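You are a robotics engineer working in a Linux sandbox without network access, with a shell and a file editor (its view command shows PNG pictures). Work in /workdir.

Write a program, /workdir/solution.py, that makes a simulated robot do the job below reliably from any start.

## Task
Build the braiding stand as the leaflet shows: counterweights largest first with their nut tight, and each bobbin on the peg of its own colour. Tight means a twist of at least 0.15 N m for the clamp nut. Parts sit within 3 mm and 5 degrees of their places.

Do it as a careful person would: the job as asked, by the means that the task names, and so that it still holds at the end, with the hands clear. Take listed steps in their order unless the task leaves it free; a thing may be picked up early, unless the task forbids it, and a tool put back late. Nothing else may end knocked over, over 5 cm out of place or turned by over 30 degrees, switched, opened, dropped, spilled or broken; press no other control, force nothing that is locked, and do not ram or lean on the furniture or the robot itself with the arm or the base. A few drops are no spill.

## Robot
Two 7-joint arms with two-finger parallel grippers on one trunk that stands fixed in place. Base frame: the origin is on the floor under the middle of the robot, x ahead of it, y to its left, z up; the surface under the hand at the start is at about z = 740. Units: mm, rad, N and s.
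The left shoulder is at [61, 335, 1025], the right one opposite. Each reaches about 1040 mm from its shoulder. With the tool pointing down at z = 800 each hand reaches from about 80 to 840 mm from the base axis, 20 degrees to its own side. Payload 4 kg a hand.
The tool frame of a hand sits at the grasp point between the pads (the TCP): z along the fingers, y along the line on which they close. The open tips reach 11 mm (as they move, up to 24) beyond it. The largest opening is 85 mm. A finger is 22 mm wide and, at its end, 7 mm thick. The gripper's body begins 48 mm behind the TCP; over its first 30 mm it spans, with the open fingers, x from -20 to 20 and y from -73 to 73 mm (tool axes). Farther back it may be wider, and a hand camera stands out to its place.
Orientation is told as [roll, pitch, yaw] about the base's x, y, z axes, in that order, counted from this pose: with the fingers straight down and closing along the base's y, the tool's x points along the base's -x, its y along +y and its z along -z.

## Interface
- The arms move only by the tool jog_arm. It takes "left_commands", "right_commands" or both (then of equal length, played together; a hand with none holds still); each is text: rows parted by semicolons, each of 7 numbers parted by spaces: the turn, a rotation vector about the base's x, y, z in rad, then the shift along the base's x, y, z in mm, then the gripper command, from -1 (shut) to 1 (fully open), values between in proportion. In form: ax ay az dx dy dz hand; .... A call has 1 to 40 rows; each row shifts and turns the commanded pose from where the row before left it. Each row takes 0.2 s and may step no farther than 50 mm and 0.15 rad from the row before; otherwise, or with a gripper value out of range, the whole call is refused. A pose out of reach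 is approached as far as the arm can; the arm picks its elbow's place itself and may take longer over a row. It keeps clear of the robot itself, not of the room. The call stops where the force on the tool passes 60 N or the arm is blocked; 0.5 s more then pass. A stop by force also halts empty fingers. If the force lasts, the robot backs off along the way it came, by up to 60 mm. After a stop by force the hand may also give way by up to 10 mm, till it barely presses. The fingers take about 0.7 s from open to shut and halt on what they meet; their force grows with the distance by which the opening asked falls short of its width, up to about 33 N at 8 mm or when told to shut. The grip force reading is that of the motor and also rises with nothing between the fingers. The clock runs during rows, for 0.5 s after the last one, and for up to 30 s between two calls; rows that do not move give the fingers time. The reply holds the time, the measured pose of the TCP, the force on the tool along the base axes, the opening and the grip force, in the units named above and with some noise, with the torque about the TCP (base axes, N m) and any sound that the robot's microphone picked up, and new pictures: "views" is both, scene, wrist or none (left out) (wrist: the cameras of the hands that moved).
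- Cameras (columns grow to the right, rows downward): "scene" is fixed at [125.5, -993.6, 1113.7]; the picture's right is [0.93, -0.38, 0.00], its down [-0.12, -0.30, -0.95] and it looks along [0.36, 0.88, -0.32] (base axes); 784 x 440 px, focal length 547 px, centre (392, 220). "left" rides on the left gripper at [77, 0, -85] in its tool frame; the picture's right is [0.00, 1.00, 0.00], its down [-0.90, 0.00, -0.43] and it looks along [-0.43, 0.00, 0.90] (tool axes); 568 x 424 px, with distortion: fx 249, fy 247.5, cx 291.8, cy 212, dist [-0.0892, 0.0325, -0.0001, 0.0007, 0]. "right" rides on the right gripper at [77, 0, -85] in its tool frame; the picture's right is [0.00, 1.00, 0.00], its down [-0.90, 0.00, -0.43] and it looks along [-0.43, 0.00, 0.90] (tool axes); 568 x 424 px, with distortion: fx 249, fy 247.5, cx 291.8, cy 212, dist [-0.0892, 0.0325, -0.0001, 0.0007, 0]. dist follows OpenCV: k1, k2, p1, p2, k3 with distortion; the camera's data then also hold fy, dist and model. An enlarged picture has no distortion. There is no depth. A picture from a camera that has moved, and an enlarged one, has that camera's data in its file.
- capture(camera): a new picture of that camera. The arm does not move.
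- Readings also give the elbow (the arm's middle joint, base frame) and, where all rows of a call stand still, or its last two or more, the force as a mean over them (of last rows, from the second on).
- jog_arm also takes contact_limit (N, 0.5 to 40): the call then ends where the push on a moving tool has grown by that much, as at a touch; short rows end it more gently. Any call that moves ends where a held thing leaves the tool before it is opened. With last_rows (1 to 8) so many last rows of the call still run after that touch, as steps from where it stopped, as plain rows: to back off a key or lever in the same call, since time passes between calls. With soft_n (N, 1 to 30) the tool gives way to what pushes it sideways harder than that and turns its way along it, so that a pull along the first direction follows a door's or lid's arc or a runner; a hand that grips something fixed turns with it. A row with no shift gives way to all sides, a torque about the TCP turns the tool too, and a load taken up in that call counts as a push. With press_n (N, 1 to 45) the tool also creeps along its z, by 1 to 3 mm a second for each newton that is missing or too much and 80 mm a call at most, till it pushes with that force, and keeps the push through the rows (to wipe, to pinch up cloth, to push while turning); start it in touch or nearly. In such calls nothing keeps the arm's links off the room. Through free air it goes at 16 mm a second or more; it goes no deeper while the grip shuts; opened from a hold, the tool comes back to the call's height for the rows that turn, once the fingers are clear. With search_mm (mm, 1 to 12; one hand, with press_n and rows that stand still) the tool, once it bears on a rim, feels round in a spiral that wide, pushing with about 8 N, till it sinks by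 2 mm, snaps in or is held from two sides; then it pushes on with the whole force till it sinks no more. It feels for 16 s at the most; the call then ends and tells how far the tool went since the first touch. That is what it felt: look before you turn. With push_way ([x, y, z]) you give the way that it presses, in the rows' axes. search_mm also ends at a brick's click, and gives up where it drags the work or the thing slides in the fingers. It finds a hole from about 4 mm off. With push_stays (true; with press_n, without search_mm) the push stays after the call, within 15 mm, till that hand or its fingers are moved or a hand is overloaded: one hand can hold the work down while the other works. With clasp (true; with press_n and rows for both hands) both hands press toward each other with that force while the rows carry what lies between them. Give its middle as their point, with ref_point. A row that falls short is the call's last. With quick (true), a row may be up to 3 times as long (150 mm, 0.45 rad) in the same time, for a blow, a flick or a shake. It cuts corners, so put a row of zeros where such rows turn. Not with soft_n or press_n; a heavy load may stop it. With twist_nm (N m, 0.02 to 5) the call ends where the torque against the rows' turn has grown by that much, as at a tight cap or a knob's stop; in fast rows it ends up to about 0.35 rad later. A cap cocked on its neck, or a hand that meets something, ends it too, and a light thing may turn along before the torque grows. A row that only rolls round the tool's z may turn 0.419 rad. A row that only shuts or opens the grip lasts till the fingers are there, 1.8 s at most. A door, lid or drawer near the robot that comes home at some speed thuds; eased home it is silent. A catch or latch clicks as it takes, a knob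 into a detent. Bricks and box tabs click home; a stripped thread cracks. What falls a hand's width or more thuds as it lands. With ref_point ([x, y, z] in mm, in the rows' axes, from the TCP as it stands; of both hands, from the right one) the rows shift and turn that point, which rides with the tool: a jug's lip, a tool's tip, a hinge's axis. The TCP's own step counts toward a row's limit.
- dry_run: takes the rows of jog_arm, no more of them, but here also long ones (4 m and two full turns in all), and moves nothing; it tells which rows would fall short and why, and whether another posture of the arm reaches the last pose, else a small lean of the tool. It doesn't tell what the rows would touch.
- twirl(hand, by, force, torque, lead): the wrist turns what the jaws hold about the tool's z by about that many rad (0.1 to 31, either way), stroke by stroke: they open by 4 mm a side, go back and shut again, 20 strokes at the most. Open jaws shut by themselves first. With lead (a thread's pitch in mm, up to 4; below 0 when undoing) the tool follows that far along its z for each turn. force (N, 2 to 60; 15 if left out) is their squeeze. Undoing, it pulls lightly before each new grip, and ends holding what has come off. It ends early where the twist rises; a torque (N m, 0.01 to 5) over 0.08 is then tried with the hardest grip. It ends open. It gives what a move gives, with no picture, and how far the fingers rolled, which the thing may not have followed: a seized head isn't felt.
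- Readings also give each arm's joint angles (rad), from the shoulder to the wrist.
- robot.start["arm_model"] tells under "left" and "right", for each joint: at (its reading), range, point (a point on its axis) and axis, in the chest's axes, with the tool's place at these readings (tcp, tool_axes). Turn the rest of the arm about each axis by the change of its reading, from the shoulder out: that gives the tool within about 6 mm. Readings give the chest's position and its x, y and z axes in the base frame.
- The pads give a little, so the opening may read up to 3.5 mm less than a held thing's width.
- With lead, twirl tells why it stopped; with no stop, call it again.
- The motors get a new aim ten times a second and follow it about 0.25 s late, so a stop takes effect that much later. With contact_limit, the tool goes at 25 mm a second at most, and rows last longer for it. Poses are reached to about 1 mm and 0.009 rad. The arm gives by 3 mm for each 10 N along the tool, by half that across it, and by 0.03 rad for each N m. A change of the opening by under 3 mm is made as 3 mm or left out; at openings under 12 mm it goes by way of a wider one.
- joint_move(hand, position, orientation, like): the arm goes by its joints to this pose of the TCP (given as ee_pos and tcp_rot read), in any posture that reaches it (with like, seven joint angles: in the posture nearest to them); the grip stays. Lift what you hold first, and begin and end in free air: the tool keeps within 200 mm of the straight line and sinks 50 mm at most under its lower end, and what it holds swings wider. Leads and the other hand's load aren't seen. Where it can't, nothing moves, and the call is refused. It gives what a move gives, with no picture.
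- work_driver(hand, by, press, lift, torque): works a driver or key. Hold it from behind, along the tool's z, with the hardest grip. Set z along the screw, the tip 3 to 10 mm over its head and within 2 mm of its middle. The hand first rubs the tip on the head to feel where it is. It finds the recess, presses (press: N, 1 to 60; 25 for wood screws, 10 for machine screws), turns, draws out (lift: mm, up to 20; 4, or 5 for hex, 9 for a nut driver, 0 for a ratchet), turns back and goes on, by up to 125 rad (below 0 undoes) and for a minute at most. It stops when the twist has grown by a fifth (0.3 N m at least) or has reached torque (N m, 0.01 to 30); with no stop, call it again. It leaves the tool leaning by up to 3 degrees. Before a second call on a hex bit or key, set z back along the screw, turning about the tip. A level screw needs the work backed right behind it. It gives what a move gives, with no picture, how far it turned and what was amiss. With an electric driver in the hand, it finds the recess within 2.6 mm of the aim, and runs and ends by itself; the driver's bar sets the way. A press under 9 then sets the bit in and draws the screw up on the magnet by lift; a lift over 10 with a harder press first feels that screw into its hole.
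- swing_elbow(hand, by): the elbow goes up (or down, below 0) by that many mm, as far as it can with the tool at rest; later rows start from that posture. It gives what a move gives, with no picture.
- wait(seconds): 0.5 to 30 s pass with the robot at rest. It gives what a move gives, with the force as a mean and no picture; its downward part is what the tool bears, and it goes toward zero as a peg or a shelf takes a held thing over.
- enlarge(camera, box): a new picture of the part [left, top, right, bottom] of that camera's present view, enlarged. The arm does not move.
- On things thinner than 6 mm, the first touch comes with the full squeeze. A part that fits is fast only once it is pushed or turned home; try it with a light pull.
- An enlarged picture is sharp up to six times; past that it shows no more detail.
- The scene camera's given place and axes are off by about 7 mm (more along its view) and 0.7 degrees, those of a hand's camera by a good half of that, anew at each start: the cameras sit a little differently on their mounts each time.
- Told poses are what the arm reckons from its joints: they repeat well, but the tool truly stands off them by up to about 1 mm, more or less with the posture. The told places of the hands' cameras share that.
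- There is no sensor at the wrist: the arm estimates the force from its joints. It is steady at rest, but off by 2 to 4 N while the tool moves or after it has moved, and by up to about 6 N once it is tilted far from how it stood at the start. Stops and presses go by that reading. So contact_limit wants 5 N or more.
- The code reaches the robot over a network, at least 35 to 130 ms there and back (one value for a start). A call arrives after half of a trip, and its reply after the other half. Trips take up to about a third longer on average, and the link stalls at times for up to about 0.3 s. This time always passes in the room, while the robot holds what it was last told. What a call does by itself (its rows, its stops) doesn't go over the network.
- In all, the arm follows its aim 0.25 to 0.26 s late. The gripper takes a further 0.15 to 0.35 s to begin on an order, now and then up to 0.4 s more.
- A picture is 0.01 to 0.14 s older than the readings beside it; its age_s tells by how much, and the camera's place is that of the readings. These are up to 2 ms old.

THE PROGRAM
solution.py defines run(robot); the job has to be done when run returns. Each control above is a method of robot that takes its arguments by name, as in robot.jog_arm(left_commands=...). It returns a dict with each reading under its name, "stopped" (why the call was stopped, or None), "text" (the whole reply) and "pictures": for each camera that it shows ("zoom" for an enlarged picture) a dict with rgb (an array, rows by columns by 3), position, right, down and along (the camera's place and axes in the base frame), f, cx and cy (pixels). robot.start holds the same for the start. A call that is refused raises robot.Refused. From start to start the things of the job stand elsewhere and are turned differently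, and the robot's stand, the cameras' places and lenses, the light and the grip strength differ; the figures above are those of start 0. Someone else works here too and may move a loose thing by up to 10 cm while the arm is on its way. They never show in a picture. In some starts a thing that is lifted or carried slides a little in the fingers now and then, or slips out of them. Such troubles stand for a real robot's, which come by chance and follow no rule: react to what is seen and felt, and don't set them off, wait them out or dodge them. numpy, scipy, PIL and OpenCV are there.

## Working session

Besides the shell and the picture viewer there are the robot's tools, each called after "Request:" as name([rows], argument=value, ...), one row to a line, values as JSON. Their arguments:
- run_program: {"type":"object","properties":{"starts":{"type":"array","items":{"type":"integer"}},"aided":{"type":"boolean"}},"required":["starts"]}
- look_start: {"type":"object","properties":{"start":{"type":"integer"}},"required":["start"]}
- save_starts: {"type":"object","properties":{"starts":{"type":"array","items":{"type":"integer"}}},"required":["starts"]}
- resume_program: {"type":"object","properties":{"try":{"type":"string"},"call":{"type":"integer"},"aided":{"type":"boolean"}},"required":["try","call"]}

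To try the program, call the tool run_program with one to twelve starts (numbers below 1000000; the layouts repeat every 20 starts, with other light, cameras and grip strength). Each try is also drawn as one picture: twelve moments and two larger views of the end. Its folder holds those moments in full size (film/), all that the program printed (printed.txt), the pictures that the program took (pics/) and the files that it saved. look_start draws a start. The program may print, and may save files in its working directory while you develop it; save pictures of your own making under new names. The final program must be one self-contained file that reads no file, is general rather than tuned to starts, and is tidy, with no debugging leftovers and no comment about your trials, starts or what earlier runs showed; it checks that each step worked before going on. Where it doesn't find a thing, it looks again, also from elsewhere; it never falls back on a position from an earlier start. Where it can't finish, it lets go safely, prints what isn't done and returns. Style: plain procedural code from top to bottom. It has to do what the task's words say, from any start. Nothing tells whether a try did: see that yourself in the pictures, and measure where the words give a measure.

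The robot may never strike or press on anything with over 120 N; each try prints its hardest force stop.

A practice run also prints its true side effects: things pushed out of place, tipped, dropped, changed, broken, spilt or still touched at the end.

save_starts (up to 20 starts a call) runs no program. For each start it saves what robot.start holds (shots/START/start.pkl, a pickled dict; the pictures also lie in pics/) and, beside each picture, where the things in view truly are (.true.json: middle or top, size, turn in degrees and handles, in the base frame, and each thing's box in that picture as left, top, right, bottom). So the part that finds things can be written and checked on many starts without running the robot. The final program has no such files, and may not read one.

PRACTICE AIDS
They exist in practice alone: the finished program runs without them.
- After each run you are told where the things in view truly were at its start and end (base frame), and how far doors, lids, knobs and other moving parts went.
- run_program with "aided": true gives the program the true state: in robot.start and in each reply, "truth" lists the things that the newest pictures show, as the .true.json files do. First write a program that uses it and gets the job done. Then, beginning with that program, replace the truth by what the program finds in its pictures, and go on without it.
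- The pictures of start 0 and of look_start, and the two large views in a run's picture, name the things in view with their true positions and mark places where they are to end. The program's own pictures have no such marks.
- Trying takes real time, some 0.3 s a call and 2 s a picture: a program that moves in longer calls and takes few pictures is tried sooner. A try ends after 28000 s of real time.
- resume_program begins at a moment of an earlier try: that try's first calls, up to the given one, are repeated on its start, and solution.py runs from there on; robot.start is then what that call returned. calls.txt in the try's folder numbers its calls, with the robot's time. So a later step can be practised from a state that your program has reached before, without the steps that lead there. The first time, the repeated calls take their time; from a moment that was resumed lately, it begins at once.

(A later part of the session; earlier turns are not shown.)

```bash
cd /workdir; cat dev/p1_const.py dev/p5_skills.py
```

```text
"""Builds the braiding stand: weights, nut, legs, rails, bobbins and top, in the leaflet's order."""
import itertools

import cv2
import numpy as np
from scipy.optimize import differential_evolution, least_squares, linear_sum_assignment
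from scipy.spatial.transform import Rotation

# ---------------------------------------------------------------- measures (mm and degrees)
UP = np.array([0.0, 0.0, 1.0])
SIDE = {"left": 1, "right": -1}
OTHER = {"left": "right", "right": "left"}
TOOL_DOWN = np.diag([-1.0, 1.0, -1.0])
CAMERA_AT = np.array([77.0, 0.0, -84.5])
CAMERA_AXES = np.array([[0, 1, 0], [-0.9026, 0, -0.4305], [-0.4305, 0, 0.9026]]).T
WRIST_BACK = 309.5
UPPER_ARM, FOREARM = 420.8, 314.4
SHOULDER = {"left": np.array([61.0, 335.0, 1025.0]), "right": np.array([60.0, -335.0, 1025.0])}
HOME = {"left": np.array([490.0, 500.0, 1085.0, 200.0, 0.0]), "right": np.array([490.0, -500.0, 1085.0, 160.0, 0.0])}
SURVEY_SPOTS = [(440, 330, 0), (600, 330, 15), (420, 60, 5), (520, 520, 20), (600, 100, 20), (440, 500, -10)]
LOOK_HEIGHT, HOVER = 65.0, 14.0
LEAST_TILT, MOST_TILT = -40.0, 62.0
TABLE = 740.0

BASE_RADIUS, BASE_HEIGHT = 125.0, 24.0
PEG_CIRCLE, PEG_HEIGHT, PATCH_RADIUS = 98.0, 26.0, 22.5
ROD_HEIGHT, SOCKET = 47.5, 12.0
NUT_RUN = 6 * 2 * np.pi
LEG_PLACES = [(33.0, 42.0), (33.0, -42.0), (-33.0, 42.0), (-33.0, -42.0)]
TENON, LEG_SHOULDER, RACK_PITCH, RACK_HEIGHT = 14.0, 100.0, 54.0, 19.0
WEIGHTS = ["largest weight", "large weight", "small weight", "smallest weight"]
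RADIUS = {"largest weight": 26.0, "large weight": 22.0, "small weight": 18.0, "smallest weight": 14.0,
          "nut": 13.0, "leg": 10.0, "rail": 13.0, "bobbin": 18.0, "top": 80.0}
HEIGHT = {**dict.fromkeys(WEIGHTS, 9.0), "nut": 16.5, "leg": 180.0, "rail": 14.0, "bobbin": 38.0, "top": 22.0}
FLANGE_HEIGHT = 6.5
# Each part's shape as (radius, height), from its foot round to its top; the rail's is drawn out into a bar.
PROFILE = {**{kind: [(3.3, 0), (RADIUS[kind], 0), (RADIUS[kind], 9), (3.3, 9)] for kind in WEIGHTS},
           "nut": [(3, 0), (7, 0), (7, 6), (12.4, 6), (12.4, 16.5), (3, 16.5)],
           "leg": [(0, 0), (6, 0), (6, 14), (10, 14), (10, 100), (7, 100), (7, 180), (0, 180)],
           "rail": [(0, 0), (13, 0), (13, 14), (0, 14)], "top": [(22, 0), (80, 0), (80, 22), (22, 22)],
           "bobbin": [(4.4, 0), (18, 0), (18, 6.5), (17.3, 6.5), (17.3, 31.5), (18, 31.5), (18, 38), (4.4, 38)]}
MADE_OF = {**dict.fromkeys(WEIGHTS, "brass"), "nut": "black", "rail": "walnut",
           **dict.fromkeys(("leg", "bobbin", "top"), "wood")}
# How far a part can slide down in the fingers and still be held.
SLACK = {**dict.fromkeys(WEIGHTS, 6.0), "nut": 8.0, "leg": 26.0, "rail": 8.0, "bobbin": 22.0, "top": 12.0}

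# Colours as log(red / green), log(blue / green) against the table top; the patches in their order round the base.
PATCHES = {"yellow": (0.11, -0.91), "purple": (0.32, 0.66), "green": (-0.55, -0.48), "pink": (0.39, 0.28),
           "blue": (-0.33, 0.60), "orange": (0.47, -0.48), "red": (0.89, 0.17), "teal": (-0.82, 0.08)}
THREADS = {"yellow": (0.16, -1.27), "purple": (0.43, 0.78), "green": (-0.70, -0.68), "pink": (0.49, 0.30),
           "blue": (-0.55, 0.70), "orange": (0.60, -0.95), "red": (1.22, 0.21), "teal": (-1.17, 0.04)}
FLANGE = (0.12, -0.15)
GRID = 2.0
BOBBIN_ORDER = ["purple", "yellow", "teal", "red", "orange", "blue", "pink", "green"]

LEAFLET_LEAN, LEAFLET_HALF_WIDTH, LEAFLET_LENGTH = 62.0, 210.0, 297.0
LEAFLET_DRAWINGS = [(100, 28, 20), (-101, 38, 27), (151, 110, 13), (50, 110, 13), (-50, 110, 13), (-151, 110, 13),
                    (151, 211, 22), (50, 200, 13), (-50, 192, 12), (-151, 197, 12)]
LEAFLET_BLANKS = [(185, 35, 15), (152, 35, 10), (48, 35, 10), (0, 30, 15), (-48, 30, 10), (-152, 38, 10),
                  (-188, 38, 15), (100, 112, 10), (0, 112, 10), (-100, 112, 10), (195, 112, 7), (-195, 112, 7),
                  (100, 72, 0), (-101, 80, 0), (92, 225, 6), (-108, 228, 8), (-130, 278, 10)]

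# What is known at present: the arms, the things on the table and the parts that are built in.
ARM = {}
WORLD = {}


class Trouble(Exception):
    """A step did not work; the text says what was seen or felt."""


# ---------------------------------------------------------------- geometry
def turn_z(degrees):
    c, s = np.cos(np.radians(degrees)), np.sin(np.radians(degrees))
    return np.array([[c, -s, 0], [s, c, 0], [0, 0, 1]])


def turn_y(degrees):
    c, s = np.cos(np.radians(degrees)), np.sin(np.radians(degrees))
    return np.array([[c, 0, s], [0, 1, 0], [-s, 0, c]])


def tool_axes(yaw, tilt):
    """The tool pointing down, tilted about its closing line, then turned about the vertical."""
    return turn_z(yaw) @ turn_y(tilt) @ TOOL_DOWN


def wrap(degrees, period=360.0):
    return (degrees + period / 2) % period - period / 2


def bearing(vector):
    return np.degrees(np.arctan2(vector[1], vector[0]))


def heading(degrees):
    return turn_z(degrees)[:, 0]


def apart(a, b):
    return float(np.hypot(a[0] - b[0], a[1] - b[1]))


def ramp(values, zero, one):
    return np.clip((values - zero) / (one - zero), 0, 1)


def circle(centre, radius, count, first=0.0, last=360.0):
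    """Points and tangents of a level circle or arc, counter-clockwise from above."""
    a = np.radians(first + (last - first) * (np.arange(count) + 0.5) / count)
    points = np.asarray(centre, float) + radius * np.c_[np.cos(a), np.sin(a), 0 * a]
    return points, np.c_[-np.sin(a), np.cos(a), 0 * a]


def segment(start, end, count):
    share = (np.arange(count)[:, None] + 0.5) / count
    way = np.asarray(end, float) - start
    return start + share * way, np.tile(way / np.linalg.norm(way), (count, 1))


def joined(outlines):
    return np.vstack([o[0] for o in outlines]), np.vstack([o[1] for o in outlines])


def on_base(x, y, z=0.0):
    """A place given in the base's own axes, from the middle of its upper face."""
    return WORLD["base"][:3] + turn_z(WORLD["base"][3]) @ np.array([x, y, z])


def peg_place(colour):
    return PEG_CIRCLE * heading(22.5 + 45 * list(PATCHES).index(colour))[:2]


def tip_reach(gap):
    """How far the finger tips reach beyond the TCP at this opening."""
    return np.sqrt(57.5 ** 2 - (gap / 2 - 5.5) ** 2) - 33.0


def hand_blocks(gap):
    """The hand as blocks in the tool frame, each a pair of level rectangles (x0, x1, y0, y1, z)."""
    h, t = gap / 2, tip_reach(gap)
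    finger = [((-11, 11, h, h + 7.5, t), (-11, 11, h, h + 7.5, t - 38)),
              ((-8, 8, h + 7, h + 12, t - 6), (-10, 10, h + 7, h + 16, t - 40)),
              ((-14, 14, h + 2, h + 31, t - 44), (-14, 14, 30, 68, -88)),
              ((-20, 20, h + 1, h + 15, t - 44), (-20, 20, 7, 20, -80))]
    mirrored = [tuple((x0, x1, -y1, -y0, z) for x0, x1, y0, y1, z in block) for block in finger]
    return finger + mirrored + [((-18, 18, -28, 28, -66), (-22, 22, -36, 36, -97))]


def block_points(block, spacing):
    near, far = np.array(block, float)
    points = []
    for share in np.linspace(0, 1, 2 + int(abs(far[4] - near[4]) / spacing)):
        x0, x1, y0, y1, z = near + share * (far - near)
        xs = np.linspace(x0, x1, 2 + int((x1 - x0) / spacing))
        ys = np.linspace(y0, y1, 2 + int((y1 - y0) / spacing))
        points += [(x, y, z) for x in xs for y in ys if share == 0 or x in (x0, x1) or y in (y0, y1)]
    return np.array(points)


def hand_points(gap, spacing):
    """Points on the outside of the fingers, the gripper's body, its camera and the wrist."""
    camera = ((36, 102, -14, 14, -82), (36, 102, -14, 14, -122))
    housing = ((30, 72, -46, 46, -147), (30, 72, -46, 46, -185))
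    box = ((-55, -33, -15, 15, -83), (-55, -33, -15, 15, -124))
    palm = ((-20, 20, -12, 12, -46), (-20, 20, -12, 12, -66))
    rings = [circle(z * UP, 38 if z > -142 else 41, int(270 / spacing))[0] for z in np.arange(-97, -250, -spacing)]
    blocks = hand_blocks(gap) + [camera, housing, box, palm]
    return np.vstack([block_points(block, spacing) for block in blocks] + rings)


def part_points(kind):
    """Points on the outside of a part, from its foot."""
    levels = np.linspace(0, HEIGHT[kind], 2 + int(HEIGHT[kind] / 20))
    if kind == "rail":
        return np.array([(x, y, z) for x in np.linspace(-47, 47, 6) for y in (-13, 13) for z in levels])
    return np.vstack([circle(z * UP, RADIUS[kind], 8 + int(RADIUS[kind] / 3))[0] for z in levels])


def part_mesh(kind, spacing):
    """Rings of points over a part, from its middle, no farther apart along its profile than the spacing."""
    unit = circle(0 * UP, 1.01, 16, -11.25, 348.75)[0]
    if kind == "rail":
        unit = unit / abs(unit).max(1, keepdims=True) * [47 / 13, 1, 0]
    corners = np.array(PROFILE[kind], float) - [0, HEIGHT[kind] / 2]
    profile = np.vstack([np.linspace(a, b, 2 + int(np.linalg.norm(b - a) / spacing))[:-1]
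                         for a, b in zip(corners, corners[1:])] + [corners[-1]])
    return profile[:, :1, None] * unit + profile[:, 1:, None] * UP


def facets(kind):
    """Small facets that cover a part: their places, from the part's middle, and their outward normals times area."""
    mesh = part_mesh(kind, max(RADIUS[kind], HEIGHT[kind]) / 30 + 2)
    beside = np.roll(mesh, -1, 1)
    places = (mesh[1:] + mesh[:-1] + beside[1:] + beside[:-1]) / 4
    return places.reshape(-1, 3), np.cross(beside[1:] - mesh[:-1], mesh[1:] - beside[:-1]).reshape(-1, 3) / 2


def depth_below(kind, axes):
    """How far the lowest point of a part with these axes lies below its middle."""
    return -(axes[..., 2, :] @ part_mesh(kind, np.inf).reshape(-1, 3).T).min(-1)
# ---------------------------------------------------------------- taking a part
def tip_over(robot, plan, thing):
    """Pushes a rail that stands on its edge over with one finger, toward the side with more room."""
    hand, pose = plan["hand"], raised(plan["pick"], 11)
    ARM[hand]["gap"] = open_gap("rail")
    ends = pose + np.outer([28, -28], [*heading(pose[3] + 90), 0, 0])
    end = ends[clearance(hand_points(open_gap("rail"), 9), ends, obstacles(thing)).argmax()]
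    forget(thing)
    move(robot, hand, [raised(pose, 25)], step=25.0)
    move(robot, hand, [pose, end, raised(end, 20)], step=5.0, contact_limit=10)


def drag_out(robot, thing):
    """Draws a part that no hand can grip toward free room, with the shut fingers bearing lightly on it."""
    hand, pose, by = plan_drag(thing)
    look_from(robot, hand, raised(pose, LOOK_HEIGHT), [pose])
    forget(thing)
    set_gap(robot, hand, 0.0)
    move(robot, hand, [raised(pose, 12)], step=15.0)
    if shift(robot, hand, -22 * UP, 3.0, contact_limit=6)["stopped"]:
        shift(robot, hand, by, 3.0, press_n=5, push_way=[0, 0, -1], soft_n=10)
    shift(robot, hand, LOOK_HEIGHT * UP, 10.0)
    release(hand)


def approach(robot, job):
    """Brings a hand over the part and measures it there, again if it has moved; returns the plan and the part."""
    for _ in range(6):
        plan, thing = plan_step(job, loose_parts(robot, job))
        if plan is None:
            drag_out(robot, thing)
            continue
        hand = plan["hand"]
        view = look_from(robot, hand, raised(plan["pick"], LOOK_HEIGHT), [plan["pick"]])
        if WORLD["last seen"] is None or thing["votes"][job["label"]] > 0.1:
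            WORLD["last seen"] = thing["at"]
        note_sightings(view)
        if not any(other is thing and step["label"] == job["label"] for step, other in share_out()):
            continue
        if thing.get("on edge"):
            tip_over(robot, plan, thing)
            continue
        if thing["lean"]:
            return plan, thing
        if not measure_loose(view, thing) and not thing.get("fallen"):
            forget(thing)
            seek_fallen(robot, job, view)
            continue
        plan = plan_move(thing, plan["goal"], [hand])
        if plan and (abs(plan["pick"] - pose_now(hand)) < [25, 25, np.inf, 25, 9]).all():
            return plan, thing
    raise Trouble(f"the {job['name']} is not where it seemed to be")


def line_up(robot, hand, point, place, tolerance):
    """Shifts the tool till a point that rides with it is at a place, correcting what the joints leave over."""
    for gain in (1, 0.8, 0.6, 0.6, 0.5):
        position, axes = tool_now(hand)
        miss = place - position - axes @ point
        if np.hypot(*miss[:2]) < tolerance and abs(miss[2]) < 1.2:
            return
        if shift(robot, hand, gain * miss)["stopped"]:
            raise Trouble(f"the {hand} hand is blocked")


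def check_colour(view, job, thing):
    """Makes sure, from close by, that the bobbin between the fingers has the colour that the step asks for."""
    votes = thread_votes(view, thing["at"])
    colour = max(votes, key=votes.get)
    if votes[colour] > 2 * votes[job["label"]] + 10:
        WORLD["loose"].append({**thing, "votes": {colour: 5.0}})
        raise Trouble(f"the bobbin that looked {job['label']} is {colour}")


def grip(robot, job, plan, thing):
    """Brings the open fingers down round the part and shuts them on it."""
    hand, kind, pose, grasp = plan["hand"], job["kind"], plan["pick"], plan["grasp"]
    ARM[hand]["gap"] = open_gap(kind)
    over = 2 * RADIUS[kind] + 8 if thing["lean"] else HEIGHT[kind] - grasp["height"] + 28
    above = raised(pose, min(LOOK_HEIGHT, over))
    move(robot, hand, [above], step=25.0)
    line_up(robot, hand, np.zeros(3), above[:3], 0.8)
    rule_out(job["label"])
    forget(thing)
    play(robot, hand, rows_through(hand, [pose], 5.0), contact_limit=10)
    if np.linalg.norm(pose_now(hand)[:3] - pose[:3]) > (7 if thing["lean"] else 4):
        ARM[hand]["missed"].append(pose)
        raise Trouble(f"the fingers do not get down round the {job['name']}")
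    gap = set_gap(robot, hand, 0.0, "wrist")
    excess = gap - grip_width(kind, grasp["height"])
    if not -4.5 < excess < 7:
        raise Trouble(f"the fingers shut to {gap:.1f} mm on the {job['name']}")
    view = picture_of(WORLD["reply"], hand)
    if kind == "bobbin" and not thing["lean"]:
        check_colour(view, job, thing)
    ARM[hand]["held"] = {**grip_on(thing, *tool_now(hand)), "height": grasp["height"]}
    ARM[hand]["held"]["foot"][1] = -grasp["offset"][1]
    if excess > 1.5 and plan["goal"]["seated"]:
        raise Trouble(f"the {job['name']} sits askew in the fingers, which have shut to {gap:.1f} mm")
    if not thing["lean"]:
        learn_grip(view)


def pick_up(robot, job):
    """Grips the part for a step and lifts it; returns the plan for it."""
    plan, thing = approach(robot, job)
    grip(robot, job, plan, thing)
    move(robot, plan["hand"], [raised(plan["pick"], lift_height(job["kind"]))], step=8.0)
    return plan


# ---------------------------------------------------------------- the part in the fingers
def held_part(hand):
    position, axes = tool_now(hand)
    held = ARM[hand]["held"]
    return held["kind"], position + axes @ held["foot"], axes @ held["axes"]


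def fit_held(view, foot, axes, stages=(([0] * 6, [1] * 6),), free=True):
< truncated lines 321-347 >
... @ before[1].T).as_rotvec())
    first, second = [foot + held["height"] * axes[:, 2] - CAMERA_AT for foot, axes, _ in (before, now)]
    across = np.linalg.norm(np.cross(second, first)) / np.linalg.norm(first)
    return now[2] > before[2] - 0.2 and across < 0.6 and abs(turn[1]) < (1.2 if held["kind"] == "leg" else 3)


def slid_pose(view, swings):
    """Of all places to which the held part may have slid, with one of these swings, the one that lies best on edges."""
    held, (position, tool) = ARM[view["hand"]]["held"], view["tool"]
    pivot = held["foot"] + held["height"] * held["axes"][:, 2]
    sight = (pivot - CAMERA_AT) * [1, 0, 1] / np.linalg.norm((pivot - CAMERA_AT)[::2])
    shifts = np.array([across * np.cross(sight, [0, 1, 0]) + along * sight
                       for across in np.arange(-36, 36, 0.8) for along in np.arange(-36, 36, 3)])
    drop, ahead = -shifts @ tool[2], shifts @ np.cross(tool[2], [0, 1, 0])
    shifts, options = shifts[(drop > -8) & (drop < SLACK[held["kind"]] + 8) & (abs(ahead) < 14)], []
    for swing in swings:
        axes = turn_y(swing) @ held["axes"]
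        feet = pivot + shifts - held["height"] * axes[:, 2]
        points, tangents = part_outline(held["kind"], (CAMERA_AT - feet.mean(0)) @ axes)
        merits = edge_strength(view, position + (feet[:, None] + points @ axes.T) @ tool.T, tangents @ axes.T @ tool.T)
        options.append((merits.max(), feet[merits.argmax()], axes))
    return max(options, key=lambda option: option[0])[1:]


def measure_held(view):
    """Brings the part's place in the fingers up to date; tells whether its outline is plain to see there."""
    if looks_the_same(view):
        return True
    held = ARM[view["hand"]]["held"]
    scale = 0.2 if held["kind"] == "leg" else 1.0
    stages = [([0.5, 0, 1, 0, 1.5 * scale, 0], [0.5] * 4 + [0.5 * scale] * 2)]
    options = [(fit_held(view, held["foot"], held["axes"], stages), 0.05)]
    for swings in np.arange(-48, 49, 3).reshape(-1, 3):
        options.append((fit_held(view, *slid_pose(view, swings * scale), stages), -0.003 * abs(swings[1])))
    fit, _ = max(options, key=lambda option: option[0][2] + option[1])
    plain = fit[2] > (0.55 if fit is options[0][0] or held["kind"] == "leg" else 0.75)
    if fit[2] > 0.45:
        held.update(foot=fit[0], axes=fit[1], looks=fit if plain else None)
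    return plain


def holding_pose(hand, goal, near):
    """The roomiest pose of the tool, with a yaw near the given one, that has the held part at the goal."""
    held = ARM[hand]["held"]
    tilt = np.degrees(np.arctan2(held["axes"][0, 2], -held["axes"][2, 2]))
    yaws = near + np.arange(-240, 241, 2.5)
    if goal["lean"] or goal["seated"] and held["kind"] in ("rail", "top"):
        spin = 0 if goal["lean"] else bearing(tool_axes(0, tilt) @ held["axes"][:, 0])
        yaws = near + wrap(goal["yaw"] - spin - near, 180) + np.array([-180, 0, 180])
    tilts = tilt + goal["lean"] * np.cos(np.radians(yaws - goal["yaw"]))
    poses = np.c_[np.zeros((len(yaws), 3)), yaws, tilts.clip(LEAST_TILT, MOST_TILT)]
    poses[:, :3] = goal["at"] - all_axes(poses) @ held["foot"]
    costs = pose_costs(hand, goal, poses, hover_height(goal), obstacles())
    costs += 0.3 * abs(yaws - near) + 3 * abs(tilts - poses[:, 4])
    return poses[costs.argmin()] if np.isfinite(costs.min()) else None


def bring_over(robot, job, hand, goal, near):
    """Carries the held part to above a goal and looks at it there; returns the picture."""
    pose = holding_pose(hand, goal, near)
    if pose is None:
        raise Trouble(f"the {hand} hand has no room to put the {job['name']} down")
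    return look_from(robot, hand, raised(pose, hover_height(goal)), [pose])


# ---------------------------------------------------------------- putting a part in its place
def lower(robot, hand, level):
    """Lowers the held part toward a level till it meets something; returns how far above the level its foot ends."""
    shift(robot, hand, (level - 7 - held_part(hand)[1][2]) * UP, 3.0, contact_limit=7)
    return held_part(hand)[1][2] - level


def insert(robot, hand, job, pose, offset):
    """Lines the held part up over its seat and slides it down; tells whether it went in."""
    held, seat, entry = ARM[hand]["held"], seat_of(job), job["entry"]
    allowed = {"nut": entry - 3.0, "leg": 6.5, "bobbin": 4.0, "rail": 4.0}.get(job["kind"], 2.5)
    move(robot, hand, [raised(pose, entry + 7)], step=10.0)
    line_up(robot, hand, held["foot"], seat["at"] + turn_z(pose[3]) @ [*offset, entry + 4], 0.35)
    left = lower(robot, hand, seat["at"][2])
    for width in (2, 3):
        if allowed < left < entry - 4 and job["kind"] != "leg":
            play(robot, hand, [np.zeros(6)] * 2, press_n=8, search_mm=width, push_way=[0, 0, -1])
            left = lower(robot, hand, seat["at"][2])
    if left < -5:
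        raise Trouble(f"the {job['name']} meets nothing where its seat should be")
    if left > allowed and abs(left - entry) < 7:
        # The touch tells the part's height in the fingers, which the camera cannot tell along its line of sight.
        sight = held["foot"] - CAMERA_AT
        held["foot"] = held["foot"] + sight * (entry - left) / (tool_now(hand)[1] @ sight)[2]
    if left > allowed:
        shift(robot, hand, (entry + 10 - left) * UP, 8.0)
    return left <= allowed


def let_go(robot, hand, gap, rise):
    """Opens the fingers a little and draws the hand up; returns the picture from there."""
    release(hand)
    set_gap(robot, hand, gap)
    return picture_of(move(robot, hand, [raised(pose_now(hand), rise)], step=15.0, rest=2, views="wrist"), hand)


def tighten(robot, hand, job):
    """Runs the nut down its thread till it is tight on the weights."""
    ARM[hand]["held"] = None
    for _ in range(6):
        reply = noted(robot.twirl(hand=hand, by=31, force=15, torque=0.25, lead=1.0))
        job["turned"] += reply["fingers rolled"]
        if reply["stopped"]:
            break
    if "torque asked for" not in str(reply["stopped"]):
        raise Trouble(f"the nut does not get tight: {reply['stopped']}")
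    if job["turned"] < 0.6 * NUT_RUN:
        noted(robot.twirl(hand=hand, by=-job["turned"] - 3, force=15, lead=-1.0))
        job["turned"] = 0.0
        raise Trouble("the nut binds before it is down on the weights")


def is_seated(view, job, height=0.0):
    """Whether a picture shows the part on its seat, or this much above it."""
    seat, view = seat_of(job), copy_of(view)
    for part in WORLD["built"]:
        points = on_base(*part["seat"]) + part_points(part["kind"]) @ axes_of(seat).T
        points = points[points[:, 2] > seat["at"][2] + HEIGHT[job["kind"]] - 1]
        if len(points):
            hide(view, points, 0)
    stages = [([1.5, 1.5, 0, 0, 0, 15 * (job["kind"] == "nut")], [0.75] * 5 + [3])]
    foot, _, on_edge = fit_part(view, job["kind"], seat["at"] + height * UP, axes_of(seat), stages,
                                [2, 2, 0.03, 0.5, 0.5, 3])
    if job["kind"] == "nut" and share_at(view, "black", circle(foot + HEIGHT["nut"] * UP, 8, 16)[0])[0] < 0.4:
        return False
    return on_edge > (0.42 if job["kind"] == "rail" else 0.58) and apart(foot, seat["at"]) < 2.5


def leave_seated(robot, hand, job):
    """Tightens the part if it is the nut, lets go of it and checks that it sits on its seat."""
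    if job["kind"] == "nut":
        tighten(robot, hand, job)
    rise = {"leg": 60, "top": 45, "rail": 45}.get(job["kind"], max(job["entry"], 35) + HOVER)
    if not is_seated(let_go(robot, hand, open_gap(job["kind"], job["kind"] != "nut"), rise), job):
        raise Trouble(f"the {job['name']} does not show on its seat")


def put_in(robot, job, hand, near):
    """Takes the held part to its seat and leaves it there. It is looked at anew before each try."""
    leg = job["kind"] == "leg"
    offsets = [(0, 0), (0, 0), (1, 0), (-1, 0), (0, 1), (0, -1), (2, 0), (-2, 0), (1, 1), (-1, -1), (1, -1), (-1, 1)]
    for offset in np.array(offsets[:12 if leg else 6]) * (1.1 if leg else 1.7):
        view = bring_over(robot, job, hand, seat_of(job), near)
        if not measure_held(view):
            raise Trouble(f"the {job['name']} has slid askew in the fingers")
        if not refit_base(view, held_part(hand)):
            raise Trouble("the base is not where it was")
        pose = holding_pose(hand, seat_of(job), pose_now(hand)[3])
        if pose is None or abs(pose - pose_now(hand))[3:].max() > (40 if leg else 10):
            raise Trouble(f"the {job['name']} has swung round in the fingers")
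        near = pose[3]
        if abs(pose - pose_now(hand))[3:].max() > 3:
            travel(robot, hand, raised(pose, job["entry"] + HOVER))
        if insert(robot, hand, job, pose, offset):
            return leave_seated(robot, hand, job)
    raise Trouble(f"the {job['name']} does not go in")


def set_down(robot, job, hand, goal, near):
    """Stands or lays the held part on the table. A leg that the hand cannot turn level turns between the pads."""
    measure_held(bring_over(robot, job, hand, goal, near))
    pose = holding_pose(hand, goal, pose_now(hand)[3])
    if pose is not None:
        travel(robot, hand, raised(pose, goal["entry"]))
    position, axes = tool_now(hand)
    lowest = (position + hand_points(grip_width(job["kind"]), 12) @ axes.T)[:, 2].min()
    shift(robot, hand, (WORLD["table"] - 3 - lowest) * UP, 4.0, contact_limit=20 if goal["lean"] else 7)
    kind, foot, axes = held_part(hand)
    let_go(robot, hand, open_gap(kind), LOOK_HEIGHT)
    if not goal["lean"]:
        WORLD["loose"].append({**goal, "at": np.array([*foot[:2], WORLD["table"]]), "yaw": bearing(axes[:, 0]),
                               "score": 1.0, "sharpness": 0.0, "votes": {job["label"]: 2.0}, "set down": True})
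        WORLD["astray"] = False


# ---------------------------------------------------------------- after a mishap
def free_hand(robot, job, hand):
    """Sets down what a hand holds, or opens it, and draws it up out of the things."""
    if ARM[hand]["held"] is None:
        if pose_now(hand)[2] < WORLD["table"] + 240:
            set_gap(robot, hand, max(open_gap(job["kind"], True), WORLD["reply"][hand + "_finger_gap"]))
            shift(robot, hand, 50 * UP, 15.0)
        return
    kind, foot, _ = held_part(hand)
    seat, columns = seat_of(job), obstacles()
    level = seat["at"][2] + job["entry"] if apart(foot, seat["at"]) < 40 else WORLD["table"] + 15
    shift(robot, hand, max(level + HOVER - foot[2], 0) * UP, 8.0)
    for lean, yaw in [(90.0, yaw) for yaw in (180.0, 120.0, 240.0)] if kind == "leg" else [(0.0, 0.0)]:
        for goal in table_goals(kind, lean, yaw, columns):
            pose = holding_pose(hand, goal, pose_now(hand)[3])
            if pose is not None and plan_route(hand, pose_now(hand), raised(pose, hover_height(goal)),
                                               grip_width(kind), ARM[hand]["held"], columns):
                return set_down(robot, job, hand, goal, pose[3])
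    raise Trouble(f"there is no place to set the {job['name']} down")


def find_base_again(robot):
    """Looks for the base round its old place, and then all over the table."""
    views = []
    for spot in [None, None] + [(hand, survey_pose(hand, *spot)) for spot in SURVEY_SPOTS for hand in SIDE]:
        views.append(look_from(robot, *(spot or best_look(WORLD["base"][:3], 380, views))))
        before, WORLD["base"] = WORLD["base"], find_base(views)
        if WORLD["base"] is not None and refit_base(views[-1], spans=(12, 8, 5, 2.5)):
            return
        WORLD["base"] = before
    raise Trouble("the base is not in sight")


def is_done_after_all(robot, job):
    """Checks where the base stands, and whether the part has come to its seat; a nut on the rod is tightened."""
    seat = seat_of(job)
    view = look_from(robot, *best_look(seat["at"] + HEIGHT[job["kind"]] * UP, 180))
    if not refit_base(view):
        find_base_again(robot)
        view = look_from(robot, *best_look(seat_of(job)["at"] + HEIGHT[job["kind"]] * UP, 180))
    if job["kind"] != "nut":
        return is_seated(view, job)
    nut = {**seat_of(job), "at": seat_of(job)["at"] + 3 * UP}
    plan = any(is_seated(view, job, height) for height in (0.0, 3.0, 6.0)) and plan_move(nut, seat_of(job))
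    if plan:
        look_from(robot, plan["hand"], raised(plan["pick"], LOOK_HEIGHT), [plan["pick"]])
        grip(robot, job, plan, nut)
        leave_seated(robot, plan["hand"], job)
    return bool(plan)


# ---------------------------------------------------------------- the job
def begin(robot):
    """Gets to know the table; tells whether that worked."""
    WORLD.update({"reply": robot.start, "table": TABLE, "jobs": list_jobs(), "built": []})
    for _ in range(3):
        WORLD.update(base=None, leaflet=None, loose=[])
        for hand in SIDE:
            ARM[hand] = {"mount": np.zeros(6), "calibrated": False, "gap": 85.0, "held": None, "missed": []}
        try:
            survey(robot)
            return True
        except (Trouble, robot.Refused) as trouble:
            print(f"Looking round: {trouble}")
    return False


def do_step(robot, job):
    """Brings one part to its seat, going on after mishaps; tells whether it got there."""
    began, upset = WORLD["reply"]["t"], False
    WORLD.update({"last seen": None, "astray": False, "searched": []})
    for arm in ARM.values():
        arm["missed"] = []
    for _ in range(14):
        try:
            if upset:
                for hand in SIDE:
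                    free_hand(robot, job, hand)
                if is_done_after_all(robot, job):
                    return True
            if WORLD["reply"]["t"] > began + 1000:
                break
            upset, plan = False, pick_up(robot, job)
            if plan["goal"]["seated"]:
                put_in(robot, job, plan["hand"], plan["put"][3])
                return True
            set_down(robot, job, plan["hand"], plan["goal"], plan["put"][3])
        except (Trouble, robot.Refused) as trouble:
            print(f"{job['name']}: {trouble}")
            upset = True
    return False


def stand_clear(robot):
    """Lowers and lets go of anything that is still held, and takes both hands away from the work."""
    for hand in sorted(SIDE, key=lambda hand: abs(pose_now(hand)[1])):
        try:
            if ARM[hand]["held"] is not None:
                lower(robot, hand, WORLD["table"])
                let_go(robot, hand, open_gap(ARM[hand]["held"]["kind"]), LOOK_HEIGHT)
            park(robot, hand)
        except (Trouble, robot.Refused) as trouble:
            print(f"Standing clear: {trouble}")


def run(robot):
    if begin(robot):
        while WORLD["jobs"] and do_step(robot, WORLD["jobs"][0]):
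            WORLD["built"].append(WORLD["jobs"].pop(0))
        stand_clear(robot)
    names = [job["name"] for job in WORLD["jobs"]]
    print("Not done: " + ", ".join(names) if names else "The braiding stand is built.")
```

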